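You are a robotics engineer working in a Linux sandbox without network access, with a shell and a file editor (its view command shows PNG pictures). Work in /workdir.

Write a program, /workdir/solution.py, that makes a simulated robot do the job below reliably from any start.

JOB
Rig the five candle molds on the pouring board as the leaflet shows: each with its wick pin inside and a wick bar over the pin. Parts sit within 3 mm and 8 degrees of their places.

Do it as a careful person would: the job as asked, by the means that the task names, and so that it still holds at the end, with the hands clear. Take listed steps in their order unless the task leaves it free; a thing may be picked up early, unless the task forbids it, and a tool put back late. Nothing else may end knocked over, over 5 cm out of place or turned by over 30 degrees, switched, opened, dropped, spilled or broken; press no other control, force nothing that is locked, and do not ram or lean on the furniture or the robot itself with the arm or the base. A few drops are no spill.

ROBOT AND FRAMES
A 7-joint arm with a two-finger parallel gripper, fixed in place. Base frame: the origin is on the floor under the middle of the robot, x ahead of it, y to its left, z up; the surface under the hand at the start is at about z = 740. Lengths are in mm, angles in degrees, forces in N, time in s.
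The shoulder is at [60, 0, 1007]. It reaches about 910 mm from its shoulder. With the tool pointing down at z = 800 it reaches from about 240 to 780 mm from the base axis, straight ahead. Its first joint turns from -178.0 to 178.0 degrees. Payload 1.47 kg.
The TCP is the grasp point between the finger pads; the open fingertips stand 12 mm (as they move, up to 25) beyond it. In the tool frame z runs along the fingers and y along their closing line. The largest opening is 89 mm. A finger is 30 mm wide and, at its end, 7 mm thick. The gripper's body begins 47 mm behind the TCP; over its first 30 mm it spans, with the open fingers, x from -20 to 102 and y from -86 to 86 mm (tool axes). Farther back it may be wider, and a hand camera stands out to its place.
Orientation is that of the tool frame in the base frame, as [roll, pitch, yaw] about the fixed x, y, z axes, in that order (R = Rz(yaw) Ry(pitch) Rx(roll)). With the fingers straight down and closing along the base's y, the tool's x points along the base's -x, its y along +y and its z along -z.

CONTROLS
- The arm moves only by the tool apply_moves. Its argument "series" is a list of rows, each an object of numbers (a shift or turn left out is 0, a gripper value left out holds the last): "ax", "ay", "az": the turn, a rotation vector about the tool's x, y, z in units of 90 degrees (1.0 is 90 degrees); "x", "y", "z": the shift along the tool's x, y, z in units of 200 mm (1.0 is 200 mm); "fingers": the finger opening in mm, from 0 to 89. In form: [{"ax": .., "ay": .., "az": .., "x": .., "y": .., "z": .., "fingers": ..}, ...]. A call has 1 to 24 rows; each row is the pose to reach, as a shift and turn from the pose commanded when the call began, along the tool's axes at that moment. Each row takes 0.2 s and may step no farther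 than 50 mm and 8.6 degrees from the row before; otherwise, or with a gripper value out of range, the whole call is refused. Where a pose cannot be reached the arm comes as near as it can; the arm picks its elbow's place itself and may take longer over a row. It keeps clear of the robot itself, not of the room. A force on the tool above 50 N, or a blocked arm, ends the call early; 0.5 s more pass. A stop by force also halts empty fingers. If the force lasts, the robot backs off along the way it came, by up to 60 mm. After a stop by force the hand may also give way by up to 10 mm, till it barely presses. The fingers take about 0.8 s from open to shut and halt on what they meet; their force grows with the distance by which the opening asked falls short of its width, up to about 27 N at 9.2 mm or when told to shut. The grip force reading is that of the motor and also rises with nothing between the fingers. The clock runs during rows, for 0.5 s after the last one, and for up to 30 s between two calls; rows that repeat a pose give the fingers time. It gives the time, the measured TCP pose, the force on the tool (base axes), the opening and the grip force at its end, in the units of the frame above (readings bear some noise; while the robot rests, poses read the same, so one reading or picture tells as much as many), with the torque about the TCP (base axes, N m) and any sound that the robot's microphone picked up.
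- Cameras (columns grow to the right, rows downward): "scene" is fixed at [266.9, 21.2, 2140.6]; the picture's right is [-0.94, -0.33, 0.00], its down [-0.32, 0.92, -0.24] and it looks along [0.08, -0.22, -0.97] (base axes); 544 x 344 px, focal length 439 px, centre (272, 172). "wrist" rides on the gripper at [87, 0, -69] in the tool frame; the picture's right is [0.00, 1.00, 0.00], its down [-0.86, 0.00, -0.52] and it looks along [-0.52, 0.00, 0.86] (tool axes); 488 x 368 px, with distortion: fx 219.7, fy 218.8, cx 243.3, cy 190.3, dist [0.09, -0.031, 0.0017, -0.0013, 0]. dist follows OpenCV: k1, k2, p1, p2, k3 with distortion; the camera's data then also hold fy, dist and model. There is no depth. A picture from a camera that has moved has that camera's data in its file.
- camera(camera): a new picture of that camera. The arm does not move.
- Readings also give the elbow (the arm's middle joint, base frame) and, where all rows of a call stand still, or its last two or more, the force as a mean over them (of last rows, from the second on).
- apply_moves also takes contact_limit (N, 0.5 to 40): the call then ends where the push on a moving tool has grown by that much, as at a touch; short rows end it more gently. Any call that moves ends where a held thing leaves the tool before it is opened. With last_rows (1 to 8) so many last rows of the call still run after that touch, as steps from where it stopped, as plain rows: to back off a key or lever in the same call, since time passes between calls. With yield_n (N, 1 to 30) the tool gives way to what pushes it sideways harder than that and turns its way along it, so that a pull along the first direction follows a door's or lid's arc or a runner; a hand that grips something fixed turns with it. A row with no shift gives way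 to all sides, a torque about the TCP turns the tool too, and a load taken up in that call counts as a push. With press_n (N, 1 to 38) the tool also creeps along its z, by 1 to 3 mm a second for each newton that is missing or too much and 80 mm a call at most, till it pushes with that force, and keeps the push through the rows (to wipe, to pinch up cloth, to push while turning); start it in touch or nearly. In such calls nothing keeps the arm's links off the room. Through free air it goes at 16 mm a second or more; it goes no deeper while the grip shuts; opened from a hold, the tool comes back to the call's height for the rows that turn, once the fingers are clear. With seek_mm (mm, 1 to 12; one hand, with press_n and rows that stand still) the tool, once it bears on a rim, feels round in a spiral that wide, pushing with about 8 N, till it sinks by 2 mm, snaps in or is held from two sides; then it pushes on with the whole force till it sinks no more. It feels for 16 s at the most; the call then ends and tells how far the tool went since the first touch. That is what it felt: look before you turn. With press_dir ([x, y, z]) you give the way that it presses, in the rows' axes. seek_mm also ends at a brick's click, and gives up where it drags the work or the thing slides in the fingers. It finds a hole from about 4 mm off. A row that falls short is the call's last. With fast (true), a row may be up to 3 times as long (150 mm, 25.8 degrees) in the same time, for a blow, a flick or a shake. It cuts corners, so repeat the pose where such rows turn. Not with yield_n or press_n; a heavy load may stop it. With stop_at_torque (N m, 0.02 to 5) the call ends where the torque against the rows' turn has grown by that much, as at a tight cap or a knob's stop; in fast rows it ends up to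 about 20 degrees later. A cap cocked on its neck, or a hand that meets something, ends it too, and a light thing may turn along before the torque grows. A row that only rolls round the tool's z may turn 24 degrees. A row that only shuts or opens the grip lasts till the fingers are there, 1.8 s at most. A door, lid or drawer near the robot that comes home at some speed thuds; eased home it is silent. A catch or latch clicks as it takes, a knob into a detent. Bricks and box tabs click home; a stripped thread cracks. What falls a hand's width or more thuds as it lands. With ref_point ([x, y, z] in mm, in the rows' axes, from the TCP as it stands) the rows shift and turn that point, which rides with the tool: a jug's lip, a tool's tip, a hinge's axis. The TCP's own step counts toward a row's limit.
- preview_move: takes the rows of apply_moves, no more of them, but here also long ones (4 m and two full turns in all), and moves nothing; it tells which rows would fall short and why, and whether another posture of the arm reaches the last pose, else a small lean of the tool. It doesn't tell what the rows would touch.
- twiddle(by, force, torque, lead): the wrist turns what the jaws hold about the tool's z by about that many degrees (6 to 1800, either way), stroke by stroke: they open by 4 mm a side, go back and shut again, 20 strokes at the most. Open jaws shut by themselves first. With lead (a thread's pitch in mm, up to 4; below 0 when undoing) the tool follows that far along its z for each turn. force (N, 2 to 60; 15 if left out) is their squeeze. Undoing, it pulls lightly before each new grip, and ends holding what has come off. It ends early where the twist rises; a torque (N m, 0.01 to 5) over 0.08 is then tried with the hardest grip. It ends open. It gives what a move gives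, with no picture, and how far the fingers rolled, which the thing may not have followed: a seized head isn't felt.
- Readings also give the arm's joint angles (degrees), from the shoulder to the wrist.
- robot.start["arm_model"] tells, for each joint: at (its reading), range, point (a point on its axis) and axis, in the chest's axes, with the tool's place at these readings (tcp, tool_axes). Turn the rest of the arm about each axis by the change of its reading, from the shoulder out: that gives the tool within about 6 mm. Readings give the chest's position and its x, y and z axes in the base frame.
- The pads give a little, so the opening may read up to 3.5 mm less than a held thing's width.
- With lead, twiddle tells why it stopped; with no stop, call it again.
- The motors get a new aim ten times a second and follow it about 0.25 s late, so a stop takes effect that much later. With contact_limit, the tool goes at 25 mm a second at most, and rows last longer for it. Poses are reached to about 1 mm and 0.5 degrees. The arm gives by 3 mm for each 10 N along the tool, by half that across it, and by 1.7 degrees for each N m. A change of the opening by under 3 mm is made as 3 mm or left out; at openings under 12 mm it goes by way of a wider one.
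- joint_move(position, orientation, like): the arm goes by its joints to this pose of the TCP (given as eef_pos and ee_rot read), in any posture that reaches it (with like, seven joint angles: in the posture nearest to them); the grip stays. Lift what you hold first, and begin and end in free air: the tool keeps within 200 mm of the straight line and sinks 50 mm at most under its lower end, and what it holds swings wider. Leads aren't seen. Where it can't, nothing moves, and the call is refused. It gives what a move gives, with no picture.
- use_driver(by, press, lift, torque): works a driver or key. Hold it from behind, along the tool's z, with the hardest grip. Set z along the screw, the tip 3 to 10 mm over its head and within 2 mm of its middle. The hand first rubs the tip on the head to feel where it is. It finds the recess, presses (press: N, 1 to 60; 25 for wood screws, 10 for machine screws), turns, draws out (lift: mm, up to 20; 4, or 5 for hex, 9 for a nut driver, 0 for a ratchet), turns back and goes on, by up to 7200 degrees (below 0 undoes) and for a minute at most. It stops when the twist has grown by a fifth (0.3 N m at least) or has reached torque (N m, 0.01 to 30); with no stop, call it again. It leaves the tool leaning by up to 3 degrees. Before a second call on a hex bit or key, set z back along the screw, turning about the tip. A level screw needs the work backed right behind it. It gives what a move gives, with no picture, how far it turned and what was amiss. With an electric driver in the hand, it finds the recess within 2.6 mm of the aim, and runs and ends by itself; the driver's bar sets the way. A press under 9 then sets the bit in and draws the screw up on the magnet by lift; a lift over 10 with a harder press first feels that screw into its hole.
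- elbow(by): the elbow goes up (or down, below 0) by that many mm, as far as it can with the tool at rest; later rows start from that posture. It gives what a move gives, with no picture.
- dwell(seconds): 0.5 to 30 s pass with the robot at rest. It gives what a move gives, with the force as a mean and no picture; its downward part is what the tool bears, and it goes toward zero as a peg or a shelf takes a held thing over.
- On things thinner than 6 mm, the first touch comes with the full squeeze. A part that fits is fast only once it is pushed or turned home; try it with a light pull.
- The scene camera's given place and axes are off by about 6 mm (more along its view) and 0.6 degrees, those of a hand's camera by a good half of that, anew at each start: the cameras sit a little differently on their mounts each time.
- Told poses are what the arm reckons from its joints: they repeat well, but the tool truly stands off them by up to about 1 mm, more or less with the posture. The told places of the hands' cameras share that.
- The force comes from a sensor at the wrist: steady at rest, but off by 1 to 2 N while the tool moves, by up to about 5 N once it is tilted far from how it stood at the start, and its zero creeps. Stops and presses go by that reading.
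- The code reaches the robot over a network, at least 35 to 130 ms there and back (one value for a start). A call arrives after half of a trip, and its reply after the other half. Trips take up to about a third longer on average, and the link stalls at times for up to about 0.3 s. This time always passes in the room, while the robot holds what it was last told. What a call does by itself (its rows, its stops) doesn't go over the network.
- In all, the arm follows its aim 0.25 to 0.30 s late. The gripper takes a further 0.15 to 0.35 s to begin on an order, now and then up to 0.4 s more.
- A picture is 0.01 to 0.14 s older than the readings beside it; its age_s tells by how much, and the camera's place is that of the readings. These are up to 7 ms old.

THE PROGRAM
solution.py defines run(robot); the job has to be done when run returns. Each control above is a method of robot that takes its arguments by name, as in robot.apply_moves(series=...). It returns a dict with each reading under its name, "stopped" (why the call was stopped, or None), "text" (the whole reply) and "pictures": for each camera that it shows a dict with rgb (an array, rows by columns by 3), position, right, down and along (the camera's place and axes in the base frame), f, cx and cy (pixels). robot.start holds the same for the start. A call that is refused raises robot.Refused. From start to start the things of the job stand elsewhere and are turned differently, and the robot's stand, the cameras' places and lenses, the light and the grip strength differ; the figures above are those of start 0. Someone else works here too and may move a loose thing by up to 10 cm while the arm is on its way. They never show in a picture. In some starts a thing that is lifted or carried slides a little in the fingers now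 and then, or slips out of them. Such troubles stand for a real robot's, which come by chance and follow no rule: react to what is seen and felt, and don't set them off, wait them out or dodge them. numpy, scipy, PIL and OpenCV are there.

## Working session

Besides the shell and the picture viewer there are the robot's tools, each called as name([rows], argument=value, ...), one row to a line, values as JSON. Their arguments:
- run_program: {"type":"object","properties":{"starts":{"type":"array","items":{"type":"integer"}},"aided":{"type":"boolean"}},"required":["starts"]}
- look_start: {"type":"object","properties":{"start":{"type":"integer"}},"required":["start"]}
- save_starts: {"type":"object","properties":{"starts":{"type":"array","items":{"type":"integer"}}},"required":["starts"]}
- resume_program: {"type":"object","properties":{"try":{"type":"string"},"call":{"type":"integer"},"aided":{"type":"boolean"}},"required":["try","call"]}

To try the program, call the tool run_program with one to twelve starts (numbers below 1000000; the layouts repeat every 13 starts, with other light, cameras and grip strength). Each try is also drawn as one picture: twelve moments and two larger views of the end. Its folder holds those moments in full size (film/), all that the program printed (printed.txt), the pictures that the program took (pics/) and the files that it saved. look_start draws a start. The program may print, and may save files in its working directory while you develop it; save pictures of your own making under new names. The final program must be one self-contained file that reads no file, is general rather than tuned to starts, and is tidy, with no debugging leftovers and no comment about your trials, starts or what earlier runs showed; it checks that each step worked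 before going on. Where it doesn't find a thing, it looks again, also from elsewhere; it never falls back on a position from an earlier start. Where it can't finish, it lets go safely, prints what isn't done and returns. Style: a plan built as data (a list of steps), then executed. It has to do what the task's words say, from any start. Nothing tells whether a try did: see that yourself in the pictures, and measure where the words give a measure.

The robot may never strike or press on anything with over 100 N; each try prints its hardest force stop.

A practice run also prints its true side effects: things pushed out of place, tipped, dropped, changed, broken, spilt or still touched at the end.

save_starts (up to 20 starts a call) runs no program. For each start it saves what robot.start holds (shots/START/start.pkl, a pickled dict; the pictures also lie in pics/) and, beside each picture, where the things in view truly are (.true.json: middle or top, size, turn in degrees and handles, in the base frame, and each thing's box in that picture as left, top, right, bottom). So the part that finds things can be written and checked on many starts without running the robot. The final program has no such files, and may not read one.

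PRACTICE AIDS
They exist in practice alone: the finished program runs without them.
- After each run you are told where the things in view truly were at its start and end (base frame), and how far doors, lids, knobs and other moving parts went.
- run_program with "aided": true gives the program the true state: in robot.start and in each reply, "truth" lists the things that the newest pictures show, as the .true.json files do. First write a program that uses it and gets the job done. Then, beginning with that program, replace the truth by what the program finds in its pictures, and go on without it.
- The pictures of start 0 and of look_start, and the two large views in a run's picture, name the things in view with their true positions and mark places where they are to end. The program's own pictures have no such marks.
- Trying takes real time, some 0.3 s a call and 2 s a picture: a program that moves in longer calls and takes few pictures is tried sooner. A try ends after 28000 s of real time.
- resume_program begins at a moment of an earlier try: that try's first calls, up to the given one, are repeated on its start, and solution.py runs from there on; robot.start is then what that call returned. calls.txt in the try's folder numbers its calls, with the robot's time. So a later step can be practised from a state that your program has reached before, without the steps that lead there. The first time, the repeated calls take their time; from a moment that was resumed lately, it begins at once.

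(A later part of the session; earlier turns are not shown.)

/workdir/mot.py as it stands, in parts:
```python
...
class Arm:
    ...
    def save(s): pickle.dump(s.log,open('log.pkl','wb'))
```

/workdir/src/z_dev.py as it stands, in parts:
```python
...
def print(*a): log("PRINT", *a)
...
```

run_program(starts=[300,301,302,303,304,305,306,307,308,309,310,311])

```text
start 300: the program ran to its end; ended at 896 s after 470 calls; force stops 0; side effects: none; picture: runs/026_start300/film.png
truly, at the start (base frame, mm): wick pin middle [269.0, -319.0, 784.0], turned -162.0 degrees; wick pin middle [386.0, -685.0, 784.0], turned 167.0 degrees; wick pin middle [399.0, -281.0, 784.0], turned 93.0 degrees; wick pin middle [251.0, -447.0, 784.0], turned 84.0 degrees; wick pin middle [308.0, -464.0, 784.0], turned -91.0 degrees; hexagonal mold middle [579.0, -53.0, 772.0], turned 170.0 degrees; round mold middle [740.0, -241.0, 772.0], turned 111.0 degrees; diamond mold middle [713.0, -143.0, 772.0], turned 131.0 degrees; oval mold middle [546.0, -502.0, 772.0], turned 12.0 degrees; square mold middle [504.0, -157.0, 772.0], turned 26.0 degrees; wick bar middle [210.0, -543.0, 746.0], turned 48.0 degrees; wick bar middle [348.0, -352.0, 746.0], turned -155.0 degrees; wick bar middle [602.0, -436.0, 746.0], turned -36.0 degrees; wick bar middle [376.0, -772.0, 746.0], turned 144.0 degrees; wick bar middle [221.0, -627.0, 746.0], turned -71.0 degrees
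truly, at the end (base frame, mm): wick pin middle [413.0, -497.0, 805.0], turned -161.0 degrees; wick pin middle [582.0, -328.0, 805.0], turned -162.0 degrees; wick pin middle [470.0, -441.0, 805.0], turned 93.0 degrees; wick pin middle [526.0, -384.0, 805.0], turned 98.0 degrees; wick pin middle [357.0, -555.0, 805.0], turned -91.0 degrees; hexagonal mold middle [583.0, -329.0, 793.0], turned -15.0 degrees; round mold middle [526.0, -384.0, 793.0], turned 126.0 degrees; diamond mold middle [469.0, -441.0, 793.0], turned 45.0 degrees; oval mold middle [414.0, -498.0, 793.0], turned -135.0 degrees; square mold middle [357.0, -554.0, 793.0], turned -45.0 degrees; wick bar middle [470.0, -441.0, 832.0], turned 135.0 degrees; wick bar middle [526.0, -384.0, 832.0], turned 134.0 degrees; wick bar middle [358.0, -555.0, 832.0], turned -45.0 degrees; wick bar middle [583.0, -328.0, 832.0], turned 135.0 degrees; wick bar middle [413.0, -498.0, 832.0], turned -45.0 degrees
pin in the oval seat: stopped in row 8: the held thing left the tool; the commanded pose is now the measured one
square in the square seat: the square is not between the fingers
hexagon in the hexagon seat: stopped in row 10: the held thing left the tool; the commanded pose is now the measured one
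All five molds are rigged.

start 301: the program ran to its end; ended at 617 s after 369 calls; force stops 0; side effects: none; picture: runs/026_start301/film.png
truly, at the start (base frame, mm): wick pin middle [348.0, -371.0, 784.0], turned 96.0 degrees; wick pin middle [263.0, -315.0, 784.0], turned 171.0 degrees; wick pin middle [295.0, -466.0, 784.0], turned -128.0 degrees; wick pin middle [271.0, -567.0, 784.0], turned 103.0 degrees; wick pin middle [411.0, -660.0, 784.0], turned 109.0 degrees; hexagonal mold middle [724.0, -197.0, 772.0], turned -109.0 degrees; round mold middle [831.0, -151.0, 772.0], turned -85.0 degrees; diamond mold middle [531.0, 14.0, 772.0], turned -156.0 degrees; oval mold middle [583.0, -122.0, 772.0], turned -149.0 degrees; square mold middle [699.0, -334.0, 772.0], turned 85.0 degrees; wick bar middle [603.0, -453.0, 746.0], turned 80.0 degrees; wick bar middle [259.0, -231.0, 746.0], turned 90.0 degrees; wick bar middle [141.0, -422.0, 746.0], turned 96.0 degrees; wick bar middle [460.0, -178.0, 746.0], turned -36.0 degrees; wick bar middle [166.0, -616.0, 746.0], turned -111.0 degrees
truly, at the end (base frame, mm): wick pin middle [561.0, -349.0, 805.0], turned 112.0 degrees; wick pin middle [391.0, -519.0, 805.0], turned 172.0 degrees; wick pin middle [448.0, -462.0, 805.0], turned -113.0 degrees; wick pin middle [504.0, -406.0, 805.0], turned 133.0 degrees; wick pin middle [618.0, -293.0, 805.0], turned 139.0 degrees; hexagonal mold middle [619.0, -293.0, 793.0], turned -75.0 degrees; round mold middle [561.0, -349.0, 793.0], turned -56.0 degrees; diamond mold middle [504.0, -406.0, 793.0], turned -135.0 degrees; oval mold middle [448.0, -462.0, 793.0], turned 45.0 degrees; square mold middle [392.0, -518.0, 793.0],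 turned 45.0 degrees; wick bar middle [618.0, -293.0, 832.0], turned 135.0 degrees; wick bar middle [562.0, -349.0, 832.0], turned 135.0 degrees; wick bar middle [392.0, -519.0, 832.0], turned 135.0 degrees; wick bar middle [448.0, -462.0, 832.0], turned -45.0 degrees; wick bar middle [505.0, -406.0, 832.0], turned -45.0 degrees
All five molds are rigged.

start 302: the program ran to its end; ended at 611 s after 360 calls; force stops 0; side effects: none; picture: runs/026_start302/film.png
truly, at the start (base frame, mm): wick pin middle [199.0, -406.0, 784.0], turned -1.0 degrees; wick pin middle [165.0, -496.0, 784.0], turned 180.0 degrees; wick pin middle [273.0, -616.0, 784.0], turned -18.0 degrees; wick pin middle [435.0, -618.0, 784.0], turned 111.0 degrees; wick pin middle [128.0, -662.0, 784.0], turned 19.0 degrees; hexagonal mold middle [524.0, -137.0, 772.0], turned 152.0 degrees; round mold middle [752.0, -342.0, 772.0], turned -73.0 degrees; diamond mold middle [675.0, -143.0, 772.0], turned 10.0 degrees; oval mold middle [604.0, -207.0, 772.0], turned 141.0 degrees; square mold middle [408.0, -177.0, 772.0], turned 95.0 degrees; wick bar middle [449.0, -259.0, 746.0], turned -87.0 degrees; wick bar middle [402.0, -343.0, 746.0], turned -153.0 degrees; wick bar middle [279.0, -435.0, 746.0], turned -176.0 degrees; wick bar middle [251.0, -334.0, 746.0], turned 50.0 degrees; wick bar middle [533.0, -508.0, 746.0], turned 132.0 degrees
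truly, at the end (base frame, mm): wick pin middle [413.0, -498.0, 805.0], turned 13.0 degrees; wick pin middle [357.0, -554.0, 805.0], turned -166.0 degrees; wick pin middle [470.0, -441.0, 805.0], turned 12.0 degrees; wick pin middle [583.0, -328.0, 805.0], turned 140.0 degrees; wick pin middle [526.0, -384.0, 805.0], turned 64.0 degrees; hexagonal mold middle [583.0, -328.0, 793.0], turned 165.0 degrees; round mold middle [526.0, -384.0, 793.0], turned -43.0 degrees; diamond mold middle [470.0, -441.0, 793.0], turned 45.0 degrees; oval mold middle [413.0, -497.0, 793.0], turned 45.0 degrees; square mold middle [356.0, -555.0, 793.0], turned -45.0 degrees; wick bar middle [414.0, -498.0, 832.0], turned -45.0 degrees; wick bar middle [583.0, -328.0, 832.0], turned 135.0 degrees; wick bar middle [470.0, -441.0, 832.0], turned 135.0 degrees; wick bar middle [526.0, -385.0, 832.0], turned 135.0 degrees; wick bar middle [357.0, -555.0, 832.0], turned 135.0 degrees
All five molds are rigged.

start 303: the program ran to its end; ended at 757 s after 403 calls; force stops 0; side effects: none; picture: runs/026_start303/film.png
truly, at the start (base frame, mm): wick pin middle [838.0, -363.0, 784.0], turned -50.0 degrees; wick pin middle [502.0, -118.0, 784.0], turned -109.0 degrees; wick pin middle [616.0, -419.0, 784.0], turned 3.0 degrees; wick pin middle [434.0, -166.0, 784.0], turned -174.0 degrees; wick pin middle [447.0, -236.0, 784.0], turned -6.0 degrees; hexagonal mold middle [430.0, -68.0, 772.0], turned 10.0 degrees; round mold middle [795.0, 298.0, 772.0], turned -140.0 degrees; diamond mold middle [495.0, 186.0, 772.0], turned 176.0 degrees; oval mold middle [755.0, 102.0, 772.0], turned -98.0 degrees; square mold middle [740.0, -21.0, 772.0], turned -94.0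 degrees; wick bar middle [569.0, -2.0, 746.0], turned -65.0 degrees; wick bar middle [510.0, -255.0, 746.0], turned 141.0 degrees; wick bar middle [447.0, -352.0, 746.0], turned 64.0 degrees; wick bar middle [515.0, 5.0, 746.0], turned -76.0 degrees; wick bar middle [752.0, -223.0, 746.0], turned -102.0 degrees
truly, at the end (base frame, mm): wick pin middle [644.0, 129.0, 805.0], turned -20.0 degrees; wick pin middle [643.0, -190.0, 805.0], turned -113.0 degrees; wick pin middle [643.0, 50.0, 805.0], turned 33.0 degrees; wick pin middle [644.0, -30.0, 805.0], turned -148.0 degrees; wick pin middle [643.0, -110.0, 805.0], turned 9.0 degrees; hexagonal mold middle [644.0, 130.0, 793.0], turned 91.0 degrees; round mold middle [644.0, 50.0, 793.0], turned -98.0 degrees; diamond mold middle [644.0, -30.0, 793.0], turned 90.0 degrees; oval mold middle [644.0, -110.0, 793.0], turned 90.0 degrees; square mold middle [644.0, -190.0, 793.0], turned 180.0 degrees; wick bar middle [645.0, 130.0, 832.0], turned -1.0 degrees; wick bar middle [643.0, -190.0, 832.0], turned -180.0 degrees; wick bar middle [644.0, -110.0, 832.0], turned -179.0 degrees; wick bar middle [644.0, 49.0, 832.0], turned -1.0 degrees; wick bar middle [644.0, -30.0, 832.0], turned 180.0 degrees
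pin in the diamond seat: stopped in row 5: the held thing left the tool; the commanded pose is now the measured one
bar in the diamond seat: stopped in row 6: the held thing left the tool; the commanded pose is now the measured one
All five molds are rigged.

start 304: the program ran to its end; ended at 3927 s after 1652 calls; force stops 0; side effects: mold round on the floor; picture: runs/026_start304/film.png
truly, at the start (base frame, mm): wick pin middle [411.0, -768.0, 784.0], turned -44.0 degrees; wick pin middle [229.0, -403.0, 784.0], turned 92.0 degrees; wick pin middle [321.0, -461.0, 784.0], turned 154.0 degrees; wick pin middle [148.0, -660.0, 784.0], turned -53.0 degrees; wick pin middle [311.0, -682.0, 784.0], turned -138.0 degrees; hexagonal mold middle [581.0, -472.0, 772.0], turned -56.0 degrees; round mold middle [400.0, -353.0, 772.0], turned -101.0 degrees; diamond mold middle [657.0, -114.0, 772.0], turned -178.0 degrees; oval mold middle [501.0, -225.0, 772.0], turned -28.0 degrees; square mold middle [317.0, -191.0, 772.0], turned 50.0 degrees; wick bar middle [505.0, -542.0, 746.0], turned -103.0 degrees; wick bar middle [62.0, -554.0, 746.0], turned 27.0 degrees; wick bar middle [292.0, -308.0, 746.0], turned 24.0 degrees; wick bar middle [260.0, -487.0, 746.0], turned -24.0 degrees; wick bar middle [168.0, -409.0, 746.0], turned 139.0 degrees
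truly, at the end (base frame, mm): wick pin middle [583.0, -328.0, 805.0], turned -18.0 degrees; wick pin middle [413.0, -498.0, 805.0], turned 91.0 degrees; wick pin middle [356.0, -554.0, 805.0], turned 154.0 degrees; wick pin middle [470.0, -441.0, 805.0], turned -23.0 degrees; wick pin middle [526.0, -385.0, 805.0], turned -107.0 degrees; hexagonal mold middle [583.0, -328.0, 793.0], turned -15.0 degrees; diamond mold middle [470.0, -441.0, 793.0], turned -135.0 degrees; oval mold middle [413.0, -498.0, 793.0], turned -135.0 degrees; square mold middle [356.0, -555.0, 793.0], turned -45.0 degrees; wick bar middle [356.0, -555.0, 832.0], turned -46.0 degrees; wick bar middle [470.0, -442.0, 832.0], turned 135.0 degrees; wick bar middle [583.0, -328.0, 832.0], turned -45.0 degrees; wick bar middle [260.0, -487.0, 746.0], turned -24.0 degrees; wick bar middle [413.0, -498.0, 832.0], turned 135.0 degrees
round in the round seat: stopped in row 5: the held thing left the tool; the commanded pose is now the measured one
pick up a fallen part: the fingers did not close on the round
pick up a fallen part: the fingers did not close on the round
pick up a fallen part: the fingers did not close on the round
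Not done: round in the round seat.
Not done: bar in the round seat.

start 305: the program ran to its end; ended at 592 s after 338 calls; force stops 0; side effects: none; picture: runs/026_start305/film.png
truly, at the start (base frame, mm): wick pin middle [335.0, -637.0, 784.0], turned 60.0 degrees; wick pin middle [250.0, -616.0, 784.0], turned -43.0 degrees; wick pin middle [150.0, -457.0, 784.0], turned -59.0 degrees; wick pin middle [218.0, -564.0, 784.0], turned 126.0 degrees; wick pin middle [225.0, -464.0, 784.0], turned 21.0 degrees; hexagonal mold middle [517.0, -265.0, 772.0], turned -5.0 degrees; round mold middle [718.0, -70.0, 772.0], turned -87.0 degrees; diamond mold middle [744.0, -241.0, 772.0], turned 60.0 degrees; oval mold middle [649.0, -403.0, 772.0], turned 105.0 degrees; square mold middle [340.0, -421.0, 772.0], turned -63.0 degrees; wick bar middle [498.0, -173.0, 746.0], turned -166.0 degrees; wick bar middle [360.0, -239.0, 746.0], turned -135.0 degrees; wick bar middle [545.0, -505.0, 746.0], turned -123.0 degrees; wick bar middle [314.0, -325.0, 746.0], turned -73.0 degrees; wick bar middle [395.0, -295.0, 746.0], turned -13.0 degrees
truly, at the end (base frame, mm): wick pin middle [618.0, -292.0, 805.0], turned 90.0 degrees; wick pin middle [448.0, -462.0, 805.0], turned -13.0 degrees; wick pin middle [505.0, -405.0, 805.0], turned -29.0 degrees; wick pin middle [392.0, -519.0, 805.0], turned 141.0 degrees; wick pin middle [561.0, -349.0, 805.0], turned 66.0 degrees; hexagonal mold middle [618.0, -292.0, 793.0], turned 45.0 degrees; round mold middle [562.0, -349.0, 793.0], turned -87.0 degrees; diamond mold middle [505.0, -406.0, 793.0], turned 45.0 degrees; oval mold middle [449.0, -462.0, 793.0], turned 45.0 degrees; square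 mold middle [392.0, -519.0, 793.0], turned -135.0 degrees; wick bar middle [505.0, -406.0, 832.0], turned 135.0 degrees; wick bar middle [561.0, -349.0, 832.0], turned 135.0 degrees; wick bar middle [618.0, -293.0, 832.0], turned -46.0 degrees; wick bar middle [392.0, -519.0, 832.0], turned -45.0 degrees; wick bar middle [449.0, -463.0, 832.0], turned -45.0 degrees
All five molds are rigged.

start 306: the program ran to its end; ended at 652 s after 369 calls; force stops 0; side effects: none; picture: runs/026_start306/film.png
truly, at the start (base frame, mm): wick pin middle [237.0, -677.0, 784.0], turned -148.0 degrees; wick pin middle [314.0, -725.0, 784.0], turned -24.0 degrees; wick pin middle [443.0, -573.0, 784.0], turned -137.0 degrees; wick pin middle [198.0, -611.0, 784.0], turned 10.0 degrees; wick pin middle [162.0, -377.0, 784.0], turned -141.0 degrees; hexagonal mold middle [716.0, -261.0, 772.0], turned -107.0 degrees; round mold middle [763.0, -431.0, 772.0], turned 170.0 degrees; diamond mold middle [501.0, -77.0, 772.0], turned -149.0 degrees; oval mold middle [569.0, -237.0, 772.0], turned -98.0 degrees; square mold middle [405.0, -217.0, 772.0], turned -45.0 degrees; wick bar middle [560.0, -492.0, 746.0], turned -36.0 degrees; wick bar middle [380.0, -337.0, 746.0], turned 112.0 degrees; wick bar middle [228.0, -313.0, 746.0], turned -4.0 degrees; wick bar middle [188.0, -513.0, 746.0], turned -137.0 degrees; wick bar middle [254.0, -406.0, 746.0], turned -149.0 degrees
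truly, at the end (base frame, mm): wick pin middle [434.0, -476.0, 805.0], turned -118.0 degrees; wick pin middle [547.0, -363.0, 805.0], turned 21.0 degrees; wick pin middle [490.0, -420.0, 805.0], turned -122.0 degrees; wick pin middle [377.0, -533.0, 805.0], turned 24.0 degrees; wick pin middle [321.0, -589.0, 805.0], turned -126.0 degrees; hexagonal mold middle [547.0, -363.0, 793.0], turned -75.0 degrees; round mold middle [491.0, -420.0, 793.0], turned -175.0 degrees; diamond mold middle [435.0, -477.0, 793.0], turned -135.0 degrees; oval mold middle [377.0, -533.0, 793.0], turned -135.0 degrees; square mold middle [321.0, -590.0, 793.0], turned -135.0 degrees; wick bar middle [322.0, -589.0, 832.0], turned -45.0 degrees; wick bar middle [378.0, -533.0, 832.0], turned 135.0 degrees; wick bar middle [435.0, -477.0, 832.0], turned -46.0 degrees; wick bar middle [491.0, -421.0, 832.0], turned -45.0 degrees; wick bar middle [548.0, -363.0, 832.0], turned -44.0 degrees
bar in the round seat: the bar is not between the fingers
All five molds are rigged.

start 307: the program ran to its end; ended at 601 s after 351 calls; force stops 0; side effects: none; picture: runs/026_start307/film.png
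truly, at the start (base frame, mm): wick pin middle [759.0, -267.0, 784.0], turned 141.0 degrees; wick pin middle [462.0, -189.0, 784.0], turned -178.0 degrees; wick pin middle [637.0, -304.0, 784.0], turned -149.0 degrees; wick pin middle [532.0, -252.0, 784.0], turned -162.0 degrees; wick pin middle [444.0, -28.0, 784.0], turned -15.0 degrees; hexagonal mold middle [736.0, 220.0, 772.0], turned 64.0 degrees; round mold middle [538.0, 153.0, 772.0], turned 94.0 degrees; diamond mold middle [650.0, 299.0, 772.0], turned 94.0 degrees; oval mold middle [397.0, 90.0, 772.0], turned 145.0 degrees; square mold middle [744.0, -64.0, 772.0], turned -116.0 degrees; wick bar middle [465.0, 216.0, 746.0], turned 28.0 degrees; wick bar middle [518.0, 45.0, 746.0], turned 143.0 degrees; wick bar middle [743.0, -168.0, 746.0], turned 64.0 degrees; wick bar middle [775.0, -388.0, 746.0], turned -57.0 degrees; wick bar middle [555.0, -110.0, 746.0], turned 95.0 degrees
truly, at the end (base frame, mm): wick pin middle [644.0, 130.0, 805.0], turned 171.0 degrees; wick pin middle [644.0, 50.0, 805.0], turned -148.0 degrees; wick pin middle [643.0, -110.0, 805.0], turned -134.0 degrees; wick pin middle [644.0, -190.0, 805.0], turned -147.0 degrees; wick pin middle [644.0, -30.0, 805.0], turned -16.0 degrees; hexagonal mold middle [644.0, 130.0, 793.0], turned 90.0 degrees; round mold middle [644.0, 50.0, 793.0], turned 124.0 degrees; diamond mold middle [644.0, -30.0, 793.0], turned 90.0 degrees; oval mold middle [644.0, -110.0, 793.0], turned 90.0 degrees; square mold middle [644.0, -191.0, 793.0], turned -179.0 degrees; wick bar middle [645.0, -190.0, 832.0], turned 0.0 degrees; wick bar middle [644.0, -110.0, 832.0], turned 180.0 degrees; wick bar middle [644.0, 131.0, 832.0], turned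 0.0 degrees; wick bar middle [644.0, 50.0, 832.0], turned 0.0 degrees; wick bar middle [645.0, -29.0, 832.0], turned 0.0 degrees
All five molds are rigged.

start 308: the program ran to its end; ended at 597 s after 353 calls; force stops 0; side effects: none; picture: runs/026_start308/film.png
truly, at the start (base frame, mm): wick pin middle [363.0, -706.0, 784.0], turned 119.0 degrees; wick pin middle [346.0, -371.0, 784.0], turned 125.0 degrees; wick pin middle [143.0, -591.0, 784.0], turned -17.0 degrees; wick pin middle [389.0, -610.0, 784.0], turned 129.0 degrees; wick pin middle [400.0, -296.0, 784.0], turned 93.0 degrees; hexagonal mold middle [572.0, -484.0, 772.0], turned 124.0 degrees; round mold middle [718.0, -323.0, 772.0], turned 92.0 degrees; diamond mold middle [879.0, -190.0, 772.0], turned -151.0 degrees; oval mold middle [454.0, -343.0, 772.0], turned 179.0 degrees; square mold middle [316.0, -303.0, 772.0], turned 65.0 degrees; wick bar middle [470.0, -123.0, 746.0], turned -164.0 degrees; wick bar middle [532.0, -156.0, 746.0], turned 89.0 degrees; wick bar middle [211.0, -510.0, 746.0], turned -4.0 degrees; wick bar middle [218.0, -349.0, 746.0], turned -34.0 degrees; wick bar middle [269.0, -447.0, 746.0], turned -33.0 degrees
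truly, at the end (base frame, mm): wick pin middle [653.0, -257.0, 805.0], turned 149.0 degrees; wick pin middle [540.0, -370.0, 805.0], turned 125.0 degrees; wick pin middle [484.0, -427.0, 805.0], turned 13.0 degrees; wick pin middle [597.0, -314.0, 805.0], turned 159.0 degrees; wick pin middle [427.0, -483.0, 805.0], turned 79.0 degrees; hexagonal mold middle [653.0, -258.0, 793.0], turned 165.0 degrees; round mold middle [597.0, -314.0, 793.0], turned 107.0 degrees; diamond mold middle [541.0, -371.0, 793.0], turned -135.0 degrees; oval mold middle [484.0, -427.0, 793.0], turned -135.0 degrees; square mold middle [427.0, -484.0, 793.0], turned -45.0 degrees; wick bar middle [428.0, -483.0, 832.0], turned 135.0 degrees; wick bar middle [654.0, -258.0, 832.0], turned 136.0 degrees; wick bar middle [597.0, -315.0, 832.0], turned -46.0 degrees; wick bar middle [484.0, -427.0, 832.0], turned -45.0 degrees; wick bar middle [540.0, -371.0, 832.0], turned -45.0 degrees
All five molds are rigged.

start 309: the program ran to its end; ended at 940 s after 496 calls; force stops 0; side effects: none; picture: runs/026_start309/film.png
truly, at the start (base frame, mm): wick pin middle [617.0, 105.0, 784.0], turned 148.0 degrees; wick pin middle [633.0, -301.0, 784.0], turned 65.0 degrees; wick pin middle [511.0, -210.0, 784.0], turned 139.0 degrees; wick pin middle [598.0, -405.0, 784.0], turned 152.0 degrees; wick pin middle [783.0, -222.0, 784.0], turned -178.0 degrees; hexagonal mold middle [488.0, 158.0, 772.0], turned -53.0 degrees; round mold middle [597.0, 410.0, 772.0], turned -21.0 degrees; diamond mold middle [507.0, 344.0, 772.0], turned -45.0 degrees; oval mold middle [783.0, 260.0, 772.0], turned 126.0 degrees; square mold middle [524.0, 66.0, 772.0], turned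 -88.0 degrees; wick bar middle [560.0, -27.0, 746.0], turned -19.0 degrees; wick bar middle [570.0, -110.0, 746.0], turned -107.0 degrees; wick bar middle [563.0, -228.0, 746.0], turned -74.0 degrees; wick bar middle [452.0, -18.0, 746.0], turned 73.0 degrees; wick bar middle [790.0, 4.0, 746.0], turned 106.0 degrees
truly, at the end (base frame, mm): wick pin middle [694.0, -60.0, 805.0], turned 132.0 degrees; wick pin middle [694.0, -140.0, 805.0], turned 80.0 degrees; wick pin middle [694.0, 20.0, 805.0], turned 169.0 degrees; wick pin middle [694.0, 100.0, 805.0], turned -153.0 degrees; wick pin middle [694.0, 180.0, 805.0], turned -148.0 degrees; hexagonal mold middle [694.0, 180.0, 793.0], turned -30.0 degrees; round mold middle [694.0, 100.0, 793.0], turned 157.0 degrees; diamond mold middle [695.0, 20.0, 793.0], turned -90.0 degrees; oval mold middle [694.0, -60.0, 793.0], turned 90.0 degrees; square mold middle [694.0, -140.0, 793.0], turned -180.0 degrees; wick bar middle [694.0, -140.0, 832.0], turned 0.0 degrees; wick bar middle [694.0, 180.0, 832.0], turned -180.0 degrees; wick bar middle [694.0, -60.0, 832.0], turned 0.0 degrees; wick bar middle [694.0, 20.0, 832.0], turned 0.0 degrees; wick bar middle [694.0, 100.0, 832.0], turned -180.0 degrees
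pin in the round seat: stopped in row 10: the held thing left the tool; the commanded pose is now the measured one
square in the square seat: stopped in row 4: the held thing left the tool; the commanded pose is now the measured one
round in the round seat: stopped in row 10: the held thing left the tool; the commanded pose is now the measured one
bar in the square seat: the bar is not between the fingers
bar in the round seat: stopped in row 9: the held thing left the tool; the commanded pose is now the measured one
All five molds are rigged.

start 310: the program ran to its end; ended at 619 s after 351 calls; force stops 0; side effects: none; picture: runs/026_start310/film.png
truly, at the start (base frame, mm): wick pin middle [617.0, -215.0, 784.0], turned -46.0 degrees; wick pin middle [688.0, -352.0, 784.0], turned 63.0 degrees; wick pin middle [811.0, -242.0, 784.0], turned 146.0 degrees; wick pin middle [371.0, -117.0, 784.0], turned 20.0 degrees; wick pin middle [544.0, 90.0, 784.0], turned 179.0 degrees; hexagonal mold middle [501.0, 449.0, 772.0], turned 50.0 degrees; round mold middle [523.0, 224.0, 772.0], turned -82.0 degrees; diamond mold middle [426.0, 232.0, 772.0], turned 165.0 degrees; oval mold middle [485.0, 5.0, 772.0], turned 16.0 degrees; square mold middle [746.0, 248.0, 772.0], turned 49.0 degrees; wick bar middle [742.0, -28.0, 746.0], turned -175.0 degrees; wick bar middle [513.0, -135.0, 746.0], turned 58.0 degrees; wick bar middle [494.0, -327.0, 746.0], turned -176.0 degrees; wick bar middle [683.0, -247.0, 746.0], turned 117.0 degrees; wick bar middle [754.0, 99.0, 746.0], turned 61.0 degrees
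truly, at the end (base frame, mm): wick pin middle [644.0, 70.0, 805.0], turned -31.0 degrees; wick pin middle [644.0, 150.0, 805.0], turned 109.0 degrees; wick pin middle [644.0, 230.0, 805.0], turned 176.0 degrees; wick pin middle [643.0, -10.0, 805.0], turned 34.0 degrees; wick pin middle [644.0, -90.0, 805.0], turned 149.0 degrees; hexagonal mold middle [644.0, 230.0, 793.0], turned 90.0 degrees; round mold middle [644.0, 150.0, 793.0], turned -67.0 degrees; diamond mold middle [644.0, 69.0, 793.0], turned 90.0 degrees; oval mold middle [644.0, -11.0, 793.0], turned 90.0 degrees; square mold middle [644.0, -90.0, 793.0], turned -90.0 degrees; wick bar middle [644.0, -90.0, 832.0], turned 180.0 degrees; wick bar middle [644.0, 150.0, 832.0], turned 0.0 degrees; wick bar middle [644.0, 70.0, 832.0], turned -180.0 degrees; wick bar middle [644.0, -10.0, 832.0], turned 180.0 degrees; wick bar middle [644.0, 230.0, 832.0], turned -1.0 degrees
All five molds are rigged.

start 311: the program ran to its end; ended at 609 s after 356 calls; force stops 0; side effects: none; picture: runs/026_start311/film.png
truly, at the start (base frame, mm): wick pin middle [201.0, -525.0, 784.0], turned -118.0 degrees; wick pin middle [131.0, -756.0, 784.0], turned 59.0 degrees; wick pin middle [416.0, -592.0, 784.0], turned 138.0 degrees; wick pin middle [293.0, -779.0, 784.0], turned -165.0 degrees; wick pin middle [178.0, -616.0, 784.0], turned 20.0 degrees; hexagonal mold middle [188.0, -436.0, 772.0], turned 133.0 degrees; round mold middle [440.0, -310.0, 772.0], turned -123.0 degrees; diamond mold middle [472.0, -127.0, 772.0], turned 58.0 degrees; oval mold middle [710.0, -205.0, 772.0], turned 114.0 degrees; square mold middle [298.0, -353.0, 772.0], turned 50.0 degrees; wick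 bar middle [360.0, -326.0, 746.0], turned 108.0 degrees; wick bar middle [398.0, -222.0, 746.0], turned -170.0 degrees; wick bar middle [509.0, -558.0, 746.0], turned -131.0 degrees; wick bar middle [95.0, -690.0, 746.0], turned 67.0 degrees; wick bar middle [269.0, -422.0, 746.0], turned -49.0 degrees
truly, at the end (base frame, mm): wick pin middle [321.0, -590.0, 805.0], turned -103.0 degrees; wick pin middle [491.0, -420.0, 805.0], turned 103.0 degrees; wick pin middle [435.0, -476.0, 805.0], turned 153.0 degrees; wick pin middle [548.0, -364.0, 805.0], turned -119.0 degrees; wick pin middle [378.0, -533.0, 805.0], turned 35.0 degrees; hexagonal mold middle [547.0, -363.0, 793.0], turned -135.0 degrees; round mold middle [491.0, -420.0, 793.0], turned -78.0 degrees; diamond mold middle [435.0, -477.0, 793.0], turned 45.0 degrees; oval mold middle [378.0, -534.0, 793.0], turned 45.0 degrees; square mold middle [321.0, -590.0, 793.0], turned -45.0 degrees; wick bar middle [378.0, -533.0, 832.0], turned 134.0 degrees; wick bar middle [434.0, -477.0, 832.0], turned 135.0 degrees; wick bar middle [548.0, -363.0, 832.0], turned -45.0 degrees; wick bar middle [491.0, -420.0, 832.0], turned 135.0 degrees; wick bar middle [321.0, -590.0, 832.0], turned -45.0 degrees
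All five molds are rigged.
```

```bash
cd /workdir; md5sum solution.py lib.py; ls runs/026_start304; cat runs/026_start304/printed.txt | head -60; ls runs/026_start304/pics | wc -l; head -5 runs/026_start304/calls.txt
```

```text
ab8804314bd3d7a3219f33b4fcfe792b  solution.py
ab8804314bd3d7a3219f33b4fcfe792b  lib.py
calls.txt
film
film.png
pics
printed.txt
solution.py
round in the round seat: stopped in row 5: the held thing left the tool; the commanded pose is now the measured one
pick up a fallen part: the fingers did not close on the round
pick up a fallen part: the fingers did not close on the round
pick up a fallen part: the fingers did not close on the round
Not done: round in the round seat.
Not done: bar in the round seat.
1340
1 0.1 s camera
2 3.5 s joint_move
3 5.1 s apply_moves
4 5.2 s camera
5 9.7 s apply_moves
```

View /workdir/runs/026_start304/film.png

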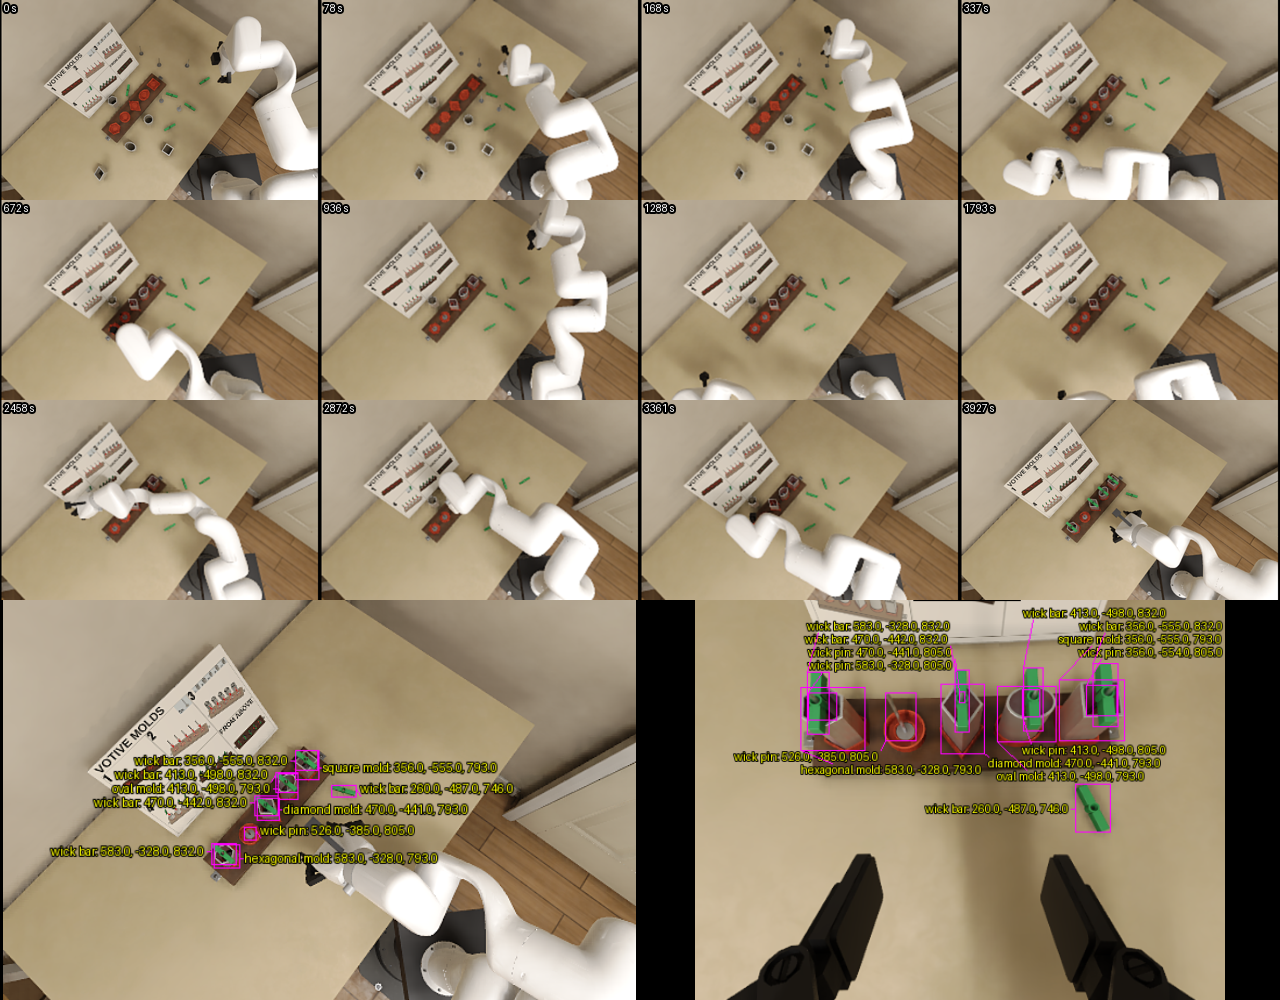

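```bash
cd /workdir/runs/026_start304; awk '$2>330 && $2<560' calls.txt | tr '\n' ';' | sed 's/apply_moves/am/g; s/joint_move/jm/g; s/ s / /g' | cut -c1-4500; echo; ls pics | grep png | sed -n '1,400p' | tr '\n' ' ' | sed 's/.png//g' | cut -c1-3500; cat pics/$(ls pics | grep json | sed -n 80p)
```

```text
175 330.1 am;176 331.9 am;177 333.0 am;178 333.2 camera;179 337.1 am;180 337.2 camera;181 339.9 am;182 344.2 am;183 344.4 camera;184 346.7 am;185 346.9 camera;186 349.2 am;187 352.5 am;188 352.7 camera;189 357.1 am;190 357.3 camera;191 358.5 am;192 362.9 am;193 363.1 camera;194 364.9 am;195 366.8 am;196 368.4 am;197 368.6 camera;198 371.0 am;199 371.1 camera;200 373.7 am;201 378.0 am;202 378.2 camera;203 380.6 am;204 380.7 camera;205 382.3 am;206 384.4 dwell;207 388.8 am;208 388.9 camera;209 391.2 am;210 391.4 camera;211 393.9 am;212 394.0 camera;213 397.7 am;214 397.9 camera;215 409.2 am;216 410.8 am;217 410.9 camera;218 415.2 am;219 415.3 camera;220 417.6 am;221 417.7 camera;222 421.5 am;223 421.6 camera;224 432.2 am;225 433.7 am;226 433.8 camera;227 437.9 am;228 438.1 camera;229 440.2 am;230 440.3 camera;231 444.1 am;232 444.2 camera;233 454.4 am;234 455.2 am;235 455.4 camera;236 458.9 am;237 460.9 jm;238 463.2 am;239 463.4 camera;240 466.1 am;241 466.2 camera;242 470.2 am;243 470.3 camera;244 481.8 am;245 482.9 am;246 483.1 camera;247 487.2 am;248 487.3 camera;249 489.7 am;250 489.8 camera;251 493.6 am;252 493.7 camera;253 505.6 am;254 505.7 camera;255 508.6 am;256 508.7 camera;257 511.1 am;258 511.2 camera;259 514.9 am;260 515.1 camera;261 527.8 am;262 529.0 am;263 529.2 camera;264 532.9 am;265 534.7 jm;266 536.8 am;267 536.9 camera;268 539.3 am;269 539.4 camera;270 543.2 am;271 543.3 camera;272 555.3 am;273 557.0 am;274 557.2 camera;275 559.9 am;

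000_scene 000_wrist 001_scene 004_wrist 007_wrist 010_wrist 012_wrist 015_wrist 017_wrist 020_wrist 023_wrist 025_wrist 028_wrist 030_wrist 036_wrist 038_wrist 041_wrist 045_wrist 047_wrist 051_wrist 061_wrist 065_wrist 067_wrist 071_wrist 073_wrist 077_wrist 082_wrist 084_wrist 088_wrist 090_wrist 094_wrist 096_wrist 1002_wrist 1004_wrist 1006_wrist 1008_wrist 100_wrist 1011_wrist 1013_wrist 1015_wrist 1017_wrist 1020_wrist 1022_wrist 1024_wrist 1026_wrist 1030_wrist 1032_wrist 1034_wrist 1036_wrist 1038_wrist 1040_wrist 1042_wrist 1044_wrist 1047_wrist 1050_wrist 1052_wrist 1054_wrist 1057_wrist 105_wrist 1061_wrist 1063_wrist 1065_wrist 1068_wrist 1070_wrist 1072_wrist 1074_wrist 1076_wrist 1078_wrist 107_wrist 1080_wrist 1082_wrist 1086_wrist 1088_wrist 1090_wrist 1092_wrist 1095_wrist 1099_wrist 1101_wrist 1104_wrist 1108_wrist 1110_wrist 1112_wrist 1114_wrist 1117_wrist 1119_wrist 111_wrist 1121_wrist 1123_wrist 1125_wrist 1127_wrist 1129_wrist 1131_wrist 1134_wrist 1136_wrist 1138_wrist 113_wrist 1140_wrist 1144_wrist 1146_wrist 1148_wrist 1150_wrist 1153_wrist 1156_wrist 1158_wrist 1160_wrist 1162_wrist 1166_wrist 1168_wrist 1170_wrist 1174_wrist 1176_wrist 1178_wrist 117_wrist 1180_wrist 1184_wrist 1186_wrist 1188_wrist 1190_wrist 1193_wrist 1195_wrist 1197_wrist 1199_wrist 119_wrist 1202_wrist 1206_wrist 1208_wrist 1210_wrist 1214_wrist 1216_wrist 1218_wrist 1220_wrist 1223_wrist 1225_wrist 1227_wrist 1229_wrist 122_wrist 1232_wrist 1234_wrist 1236_wrist 1238_wrist 1241_wrist 1245_wrist 1247_wrist 1249_wrist 1253_wrist 1255_wrist 1257_wrist 1259_wrist 1263_wrist 1265_wrist 1267_wrist 1269_wrist 1272_wrist 1274_wrist 1277_wrist 1279_wrist 127_wrist 1282_wrist 1284_wrist 1286_wrist 1288_wrist 1291_wrist 1293_wrist 1295_wrist 1297_wrist 129_wrist 1300_wrist 1304_wrist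 1306_wrist 1308_wrist 1312_wrist 1314_wrist 1316_wrist 1318_wrist 1322_wrist 1324_wrist 1326_wrist 1328_wrist 1331_wrist 1333_wrist 1335_wrist 1337_wrist 133_wrist 1341_wrist 1345_wrist 1347_wrist 1349_wrist 1351_wrist 1353_wrist 1355_wrist 1357_wrist 135_wrist 1360_wrist 1362_wrist 1364_wrist 1366_wrist 1369_wrist 1373_wrist 1375_wrist 1377_wrist 1381_wrist 1383_wrist 1385_wrist 1387_wrist 1391_wrist 1393_wrist 1395_wrist 1397_wrist 139_wrist 1409_wrist 1411_wrist 1413_wrist 1415_wrist 1417_wrist 1419_wrist 141_wrist 1421_wrist 1423_wrist 1426_wrist 1430_wrist 1432_wrist 1434_wrist 1437_wrist 1439_wrist 1441_wrist 1443_wrist 1446_wrist 1448_wrist 144_wrist 1450_wrist 1452_wrist 1454_wrist 1456_wrist 1458_wrist 1460_wrist 1464_wrist 1466_wrist 1468_wrist 1470_wrist 1474_wrist 1476_wrist 1478_wrist 1480_wrist 1483_wrist 1485_wrist 1487_wrist 1489_wrist 1491_wrist 1493_wrist 1495_wrist 1497_wrist 149_wrist 1500_wrist 1504_wrist 1506_wrist 1508_wrist 1511_wrist 1513_wrist 1515_wrist 1517_wrist 1519_wrist 151_wrist 1523_wrist 1525_wrist 1527_wrist 1531_wrist 1533_wrist 1535_wrist 1537_wrist 1541_wrist 1543_wrist 1545_wrist 1547_wrist 1551_wrist 1553_wrist 1555_wrist 1557_wrist 1559_wrist 155_wrist 1561_wrist 1563_wrist 1565_wrist 1568_wrist 1572_wrist 1574_wrist 1576_wrist 157_wrist 1580_wrist 1582_wrist 1584_wrist 1586_wrist 1590_wrist 1592_wrist 1594_wrist 1596_wrist 1599_wrist 1601_wrist 1603_wrist 1605_wrist 1607_wrist 160_wrist 1610_wrist 1612_wrist 1615_wrist 1617_wrist 1620_wrist 1624_wrist 1626_wrist 1630_wrist 1632_wrist 1635_wrist 1637_wrist 163_wrist 1641_wrist 1645_wrist 1647_wrist 1650_wrist 1652_wrist 1655_wrist 1657_wrist 1661_wrist 1665_wrist 1667_wrist 
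{"position": [389.6, -193.4, 990.5], "right": [-0.9791, 0.2037, 0.0024], "down": [0.1589, 0.7559, 0.635], "along": [0.1275, 0.6221, -0.7725], "f": 219.7, "cx": 243.3, "cy": 190.3, "fy": 218.8, "dist": [0.09, -0.031, 0.0017, -0.0013, 0], "model": "radial", "age_s": 0.03}
```

```bash
cd /workdir; cat > /tmp/sh304.py <<'E'
import sys,os,glob
from PIL import Image,ImageDraw
d=sys.argv[1]; a,b=int(sys.argv[2]),int(sys.argv[3]); out=sys.argv[4]
fs=sorted([(int(os.path.basename(f).split('_')[0]),f) for f in glob.glob(d+'/pics/*.png')])
fs=[x for x in fs if a<=x[0]<=b]
W,H=366,276; C=4
im=Image.new('RGB',(W*C,H*((len(fs)+C-1)//C)))
for i,(n,f) in enumerate(fs):
    t=Image.open(f).convert('RGB').resize((W,H)); ImageDraw.Draw(t).text((3,3),os.path.basename(f),fill=(255,255,0))
    im.paste(t,((i%C)*W,(i//C)*H))
im.save(out); print(len(fs))
E
python3 /tmp/sh304.py runs/026_start304 193 229 /tmp/a.png
```

```text
13
```

View /tmp/a.png

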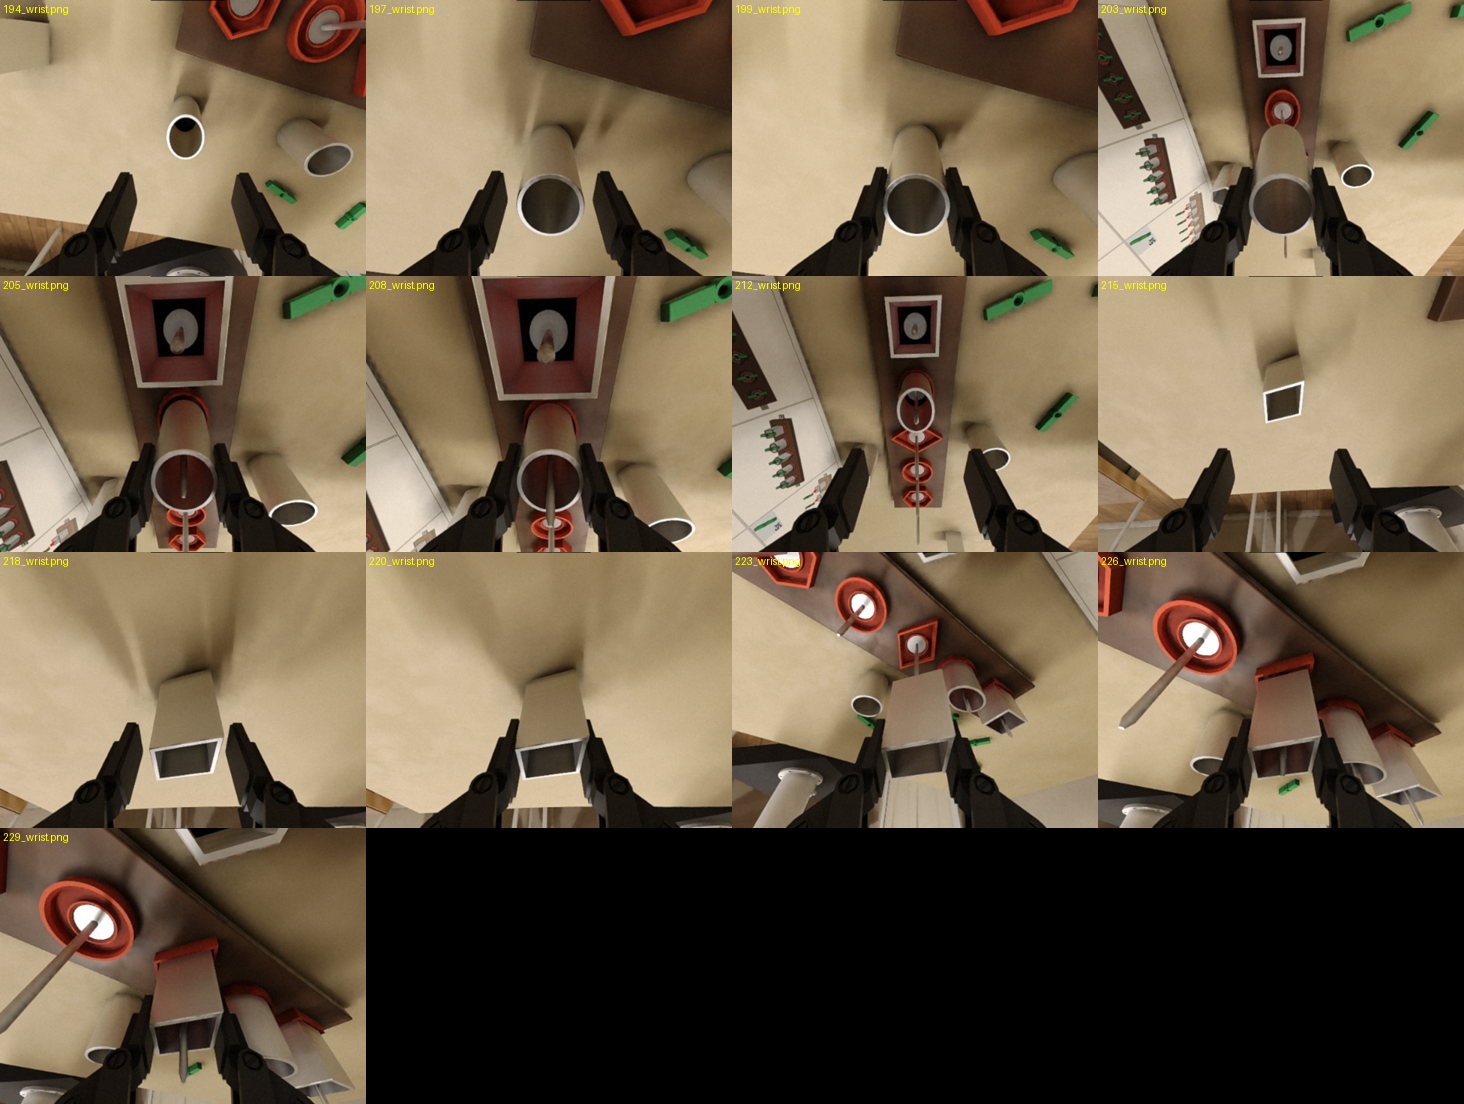

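```bash
cd /workdir; python3 /tmp/sh304.py runs/026_start304 231 268 /tmp/a.png
```

```text
14
```

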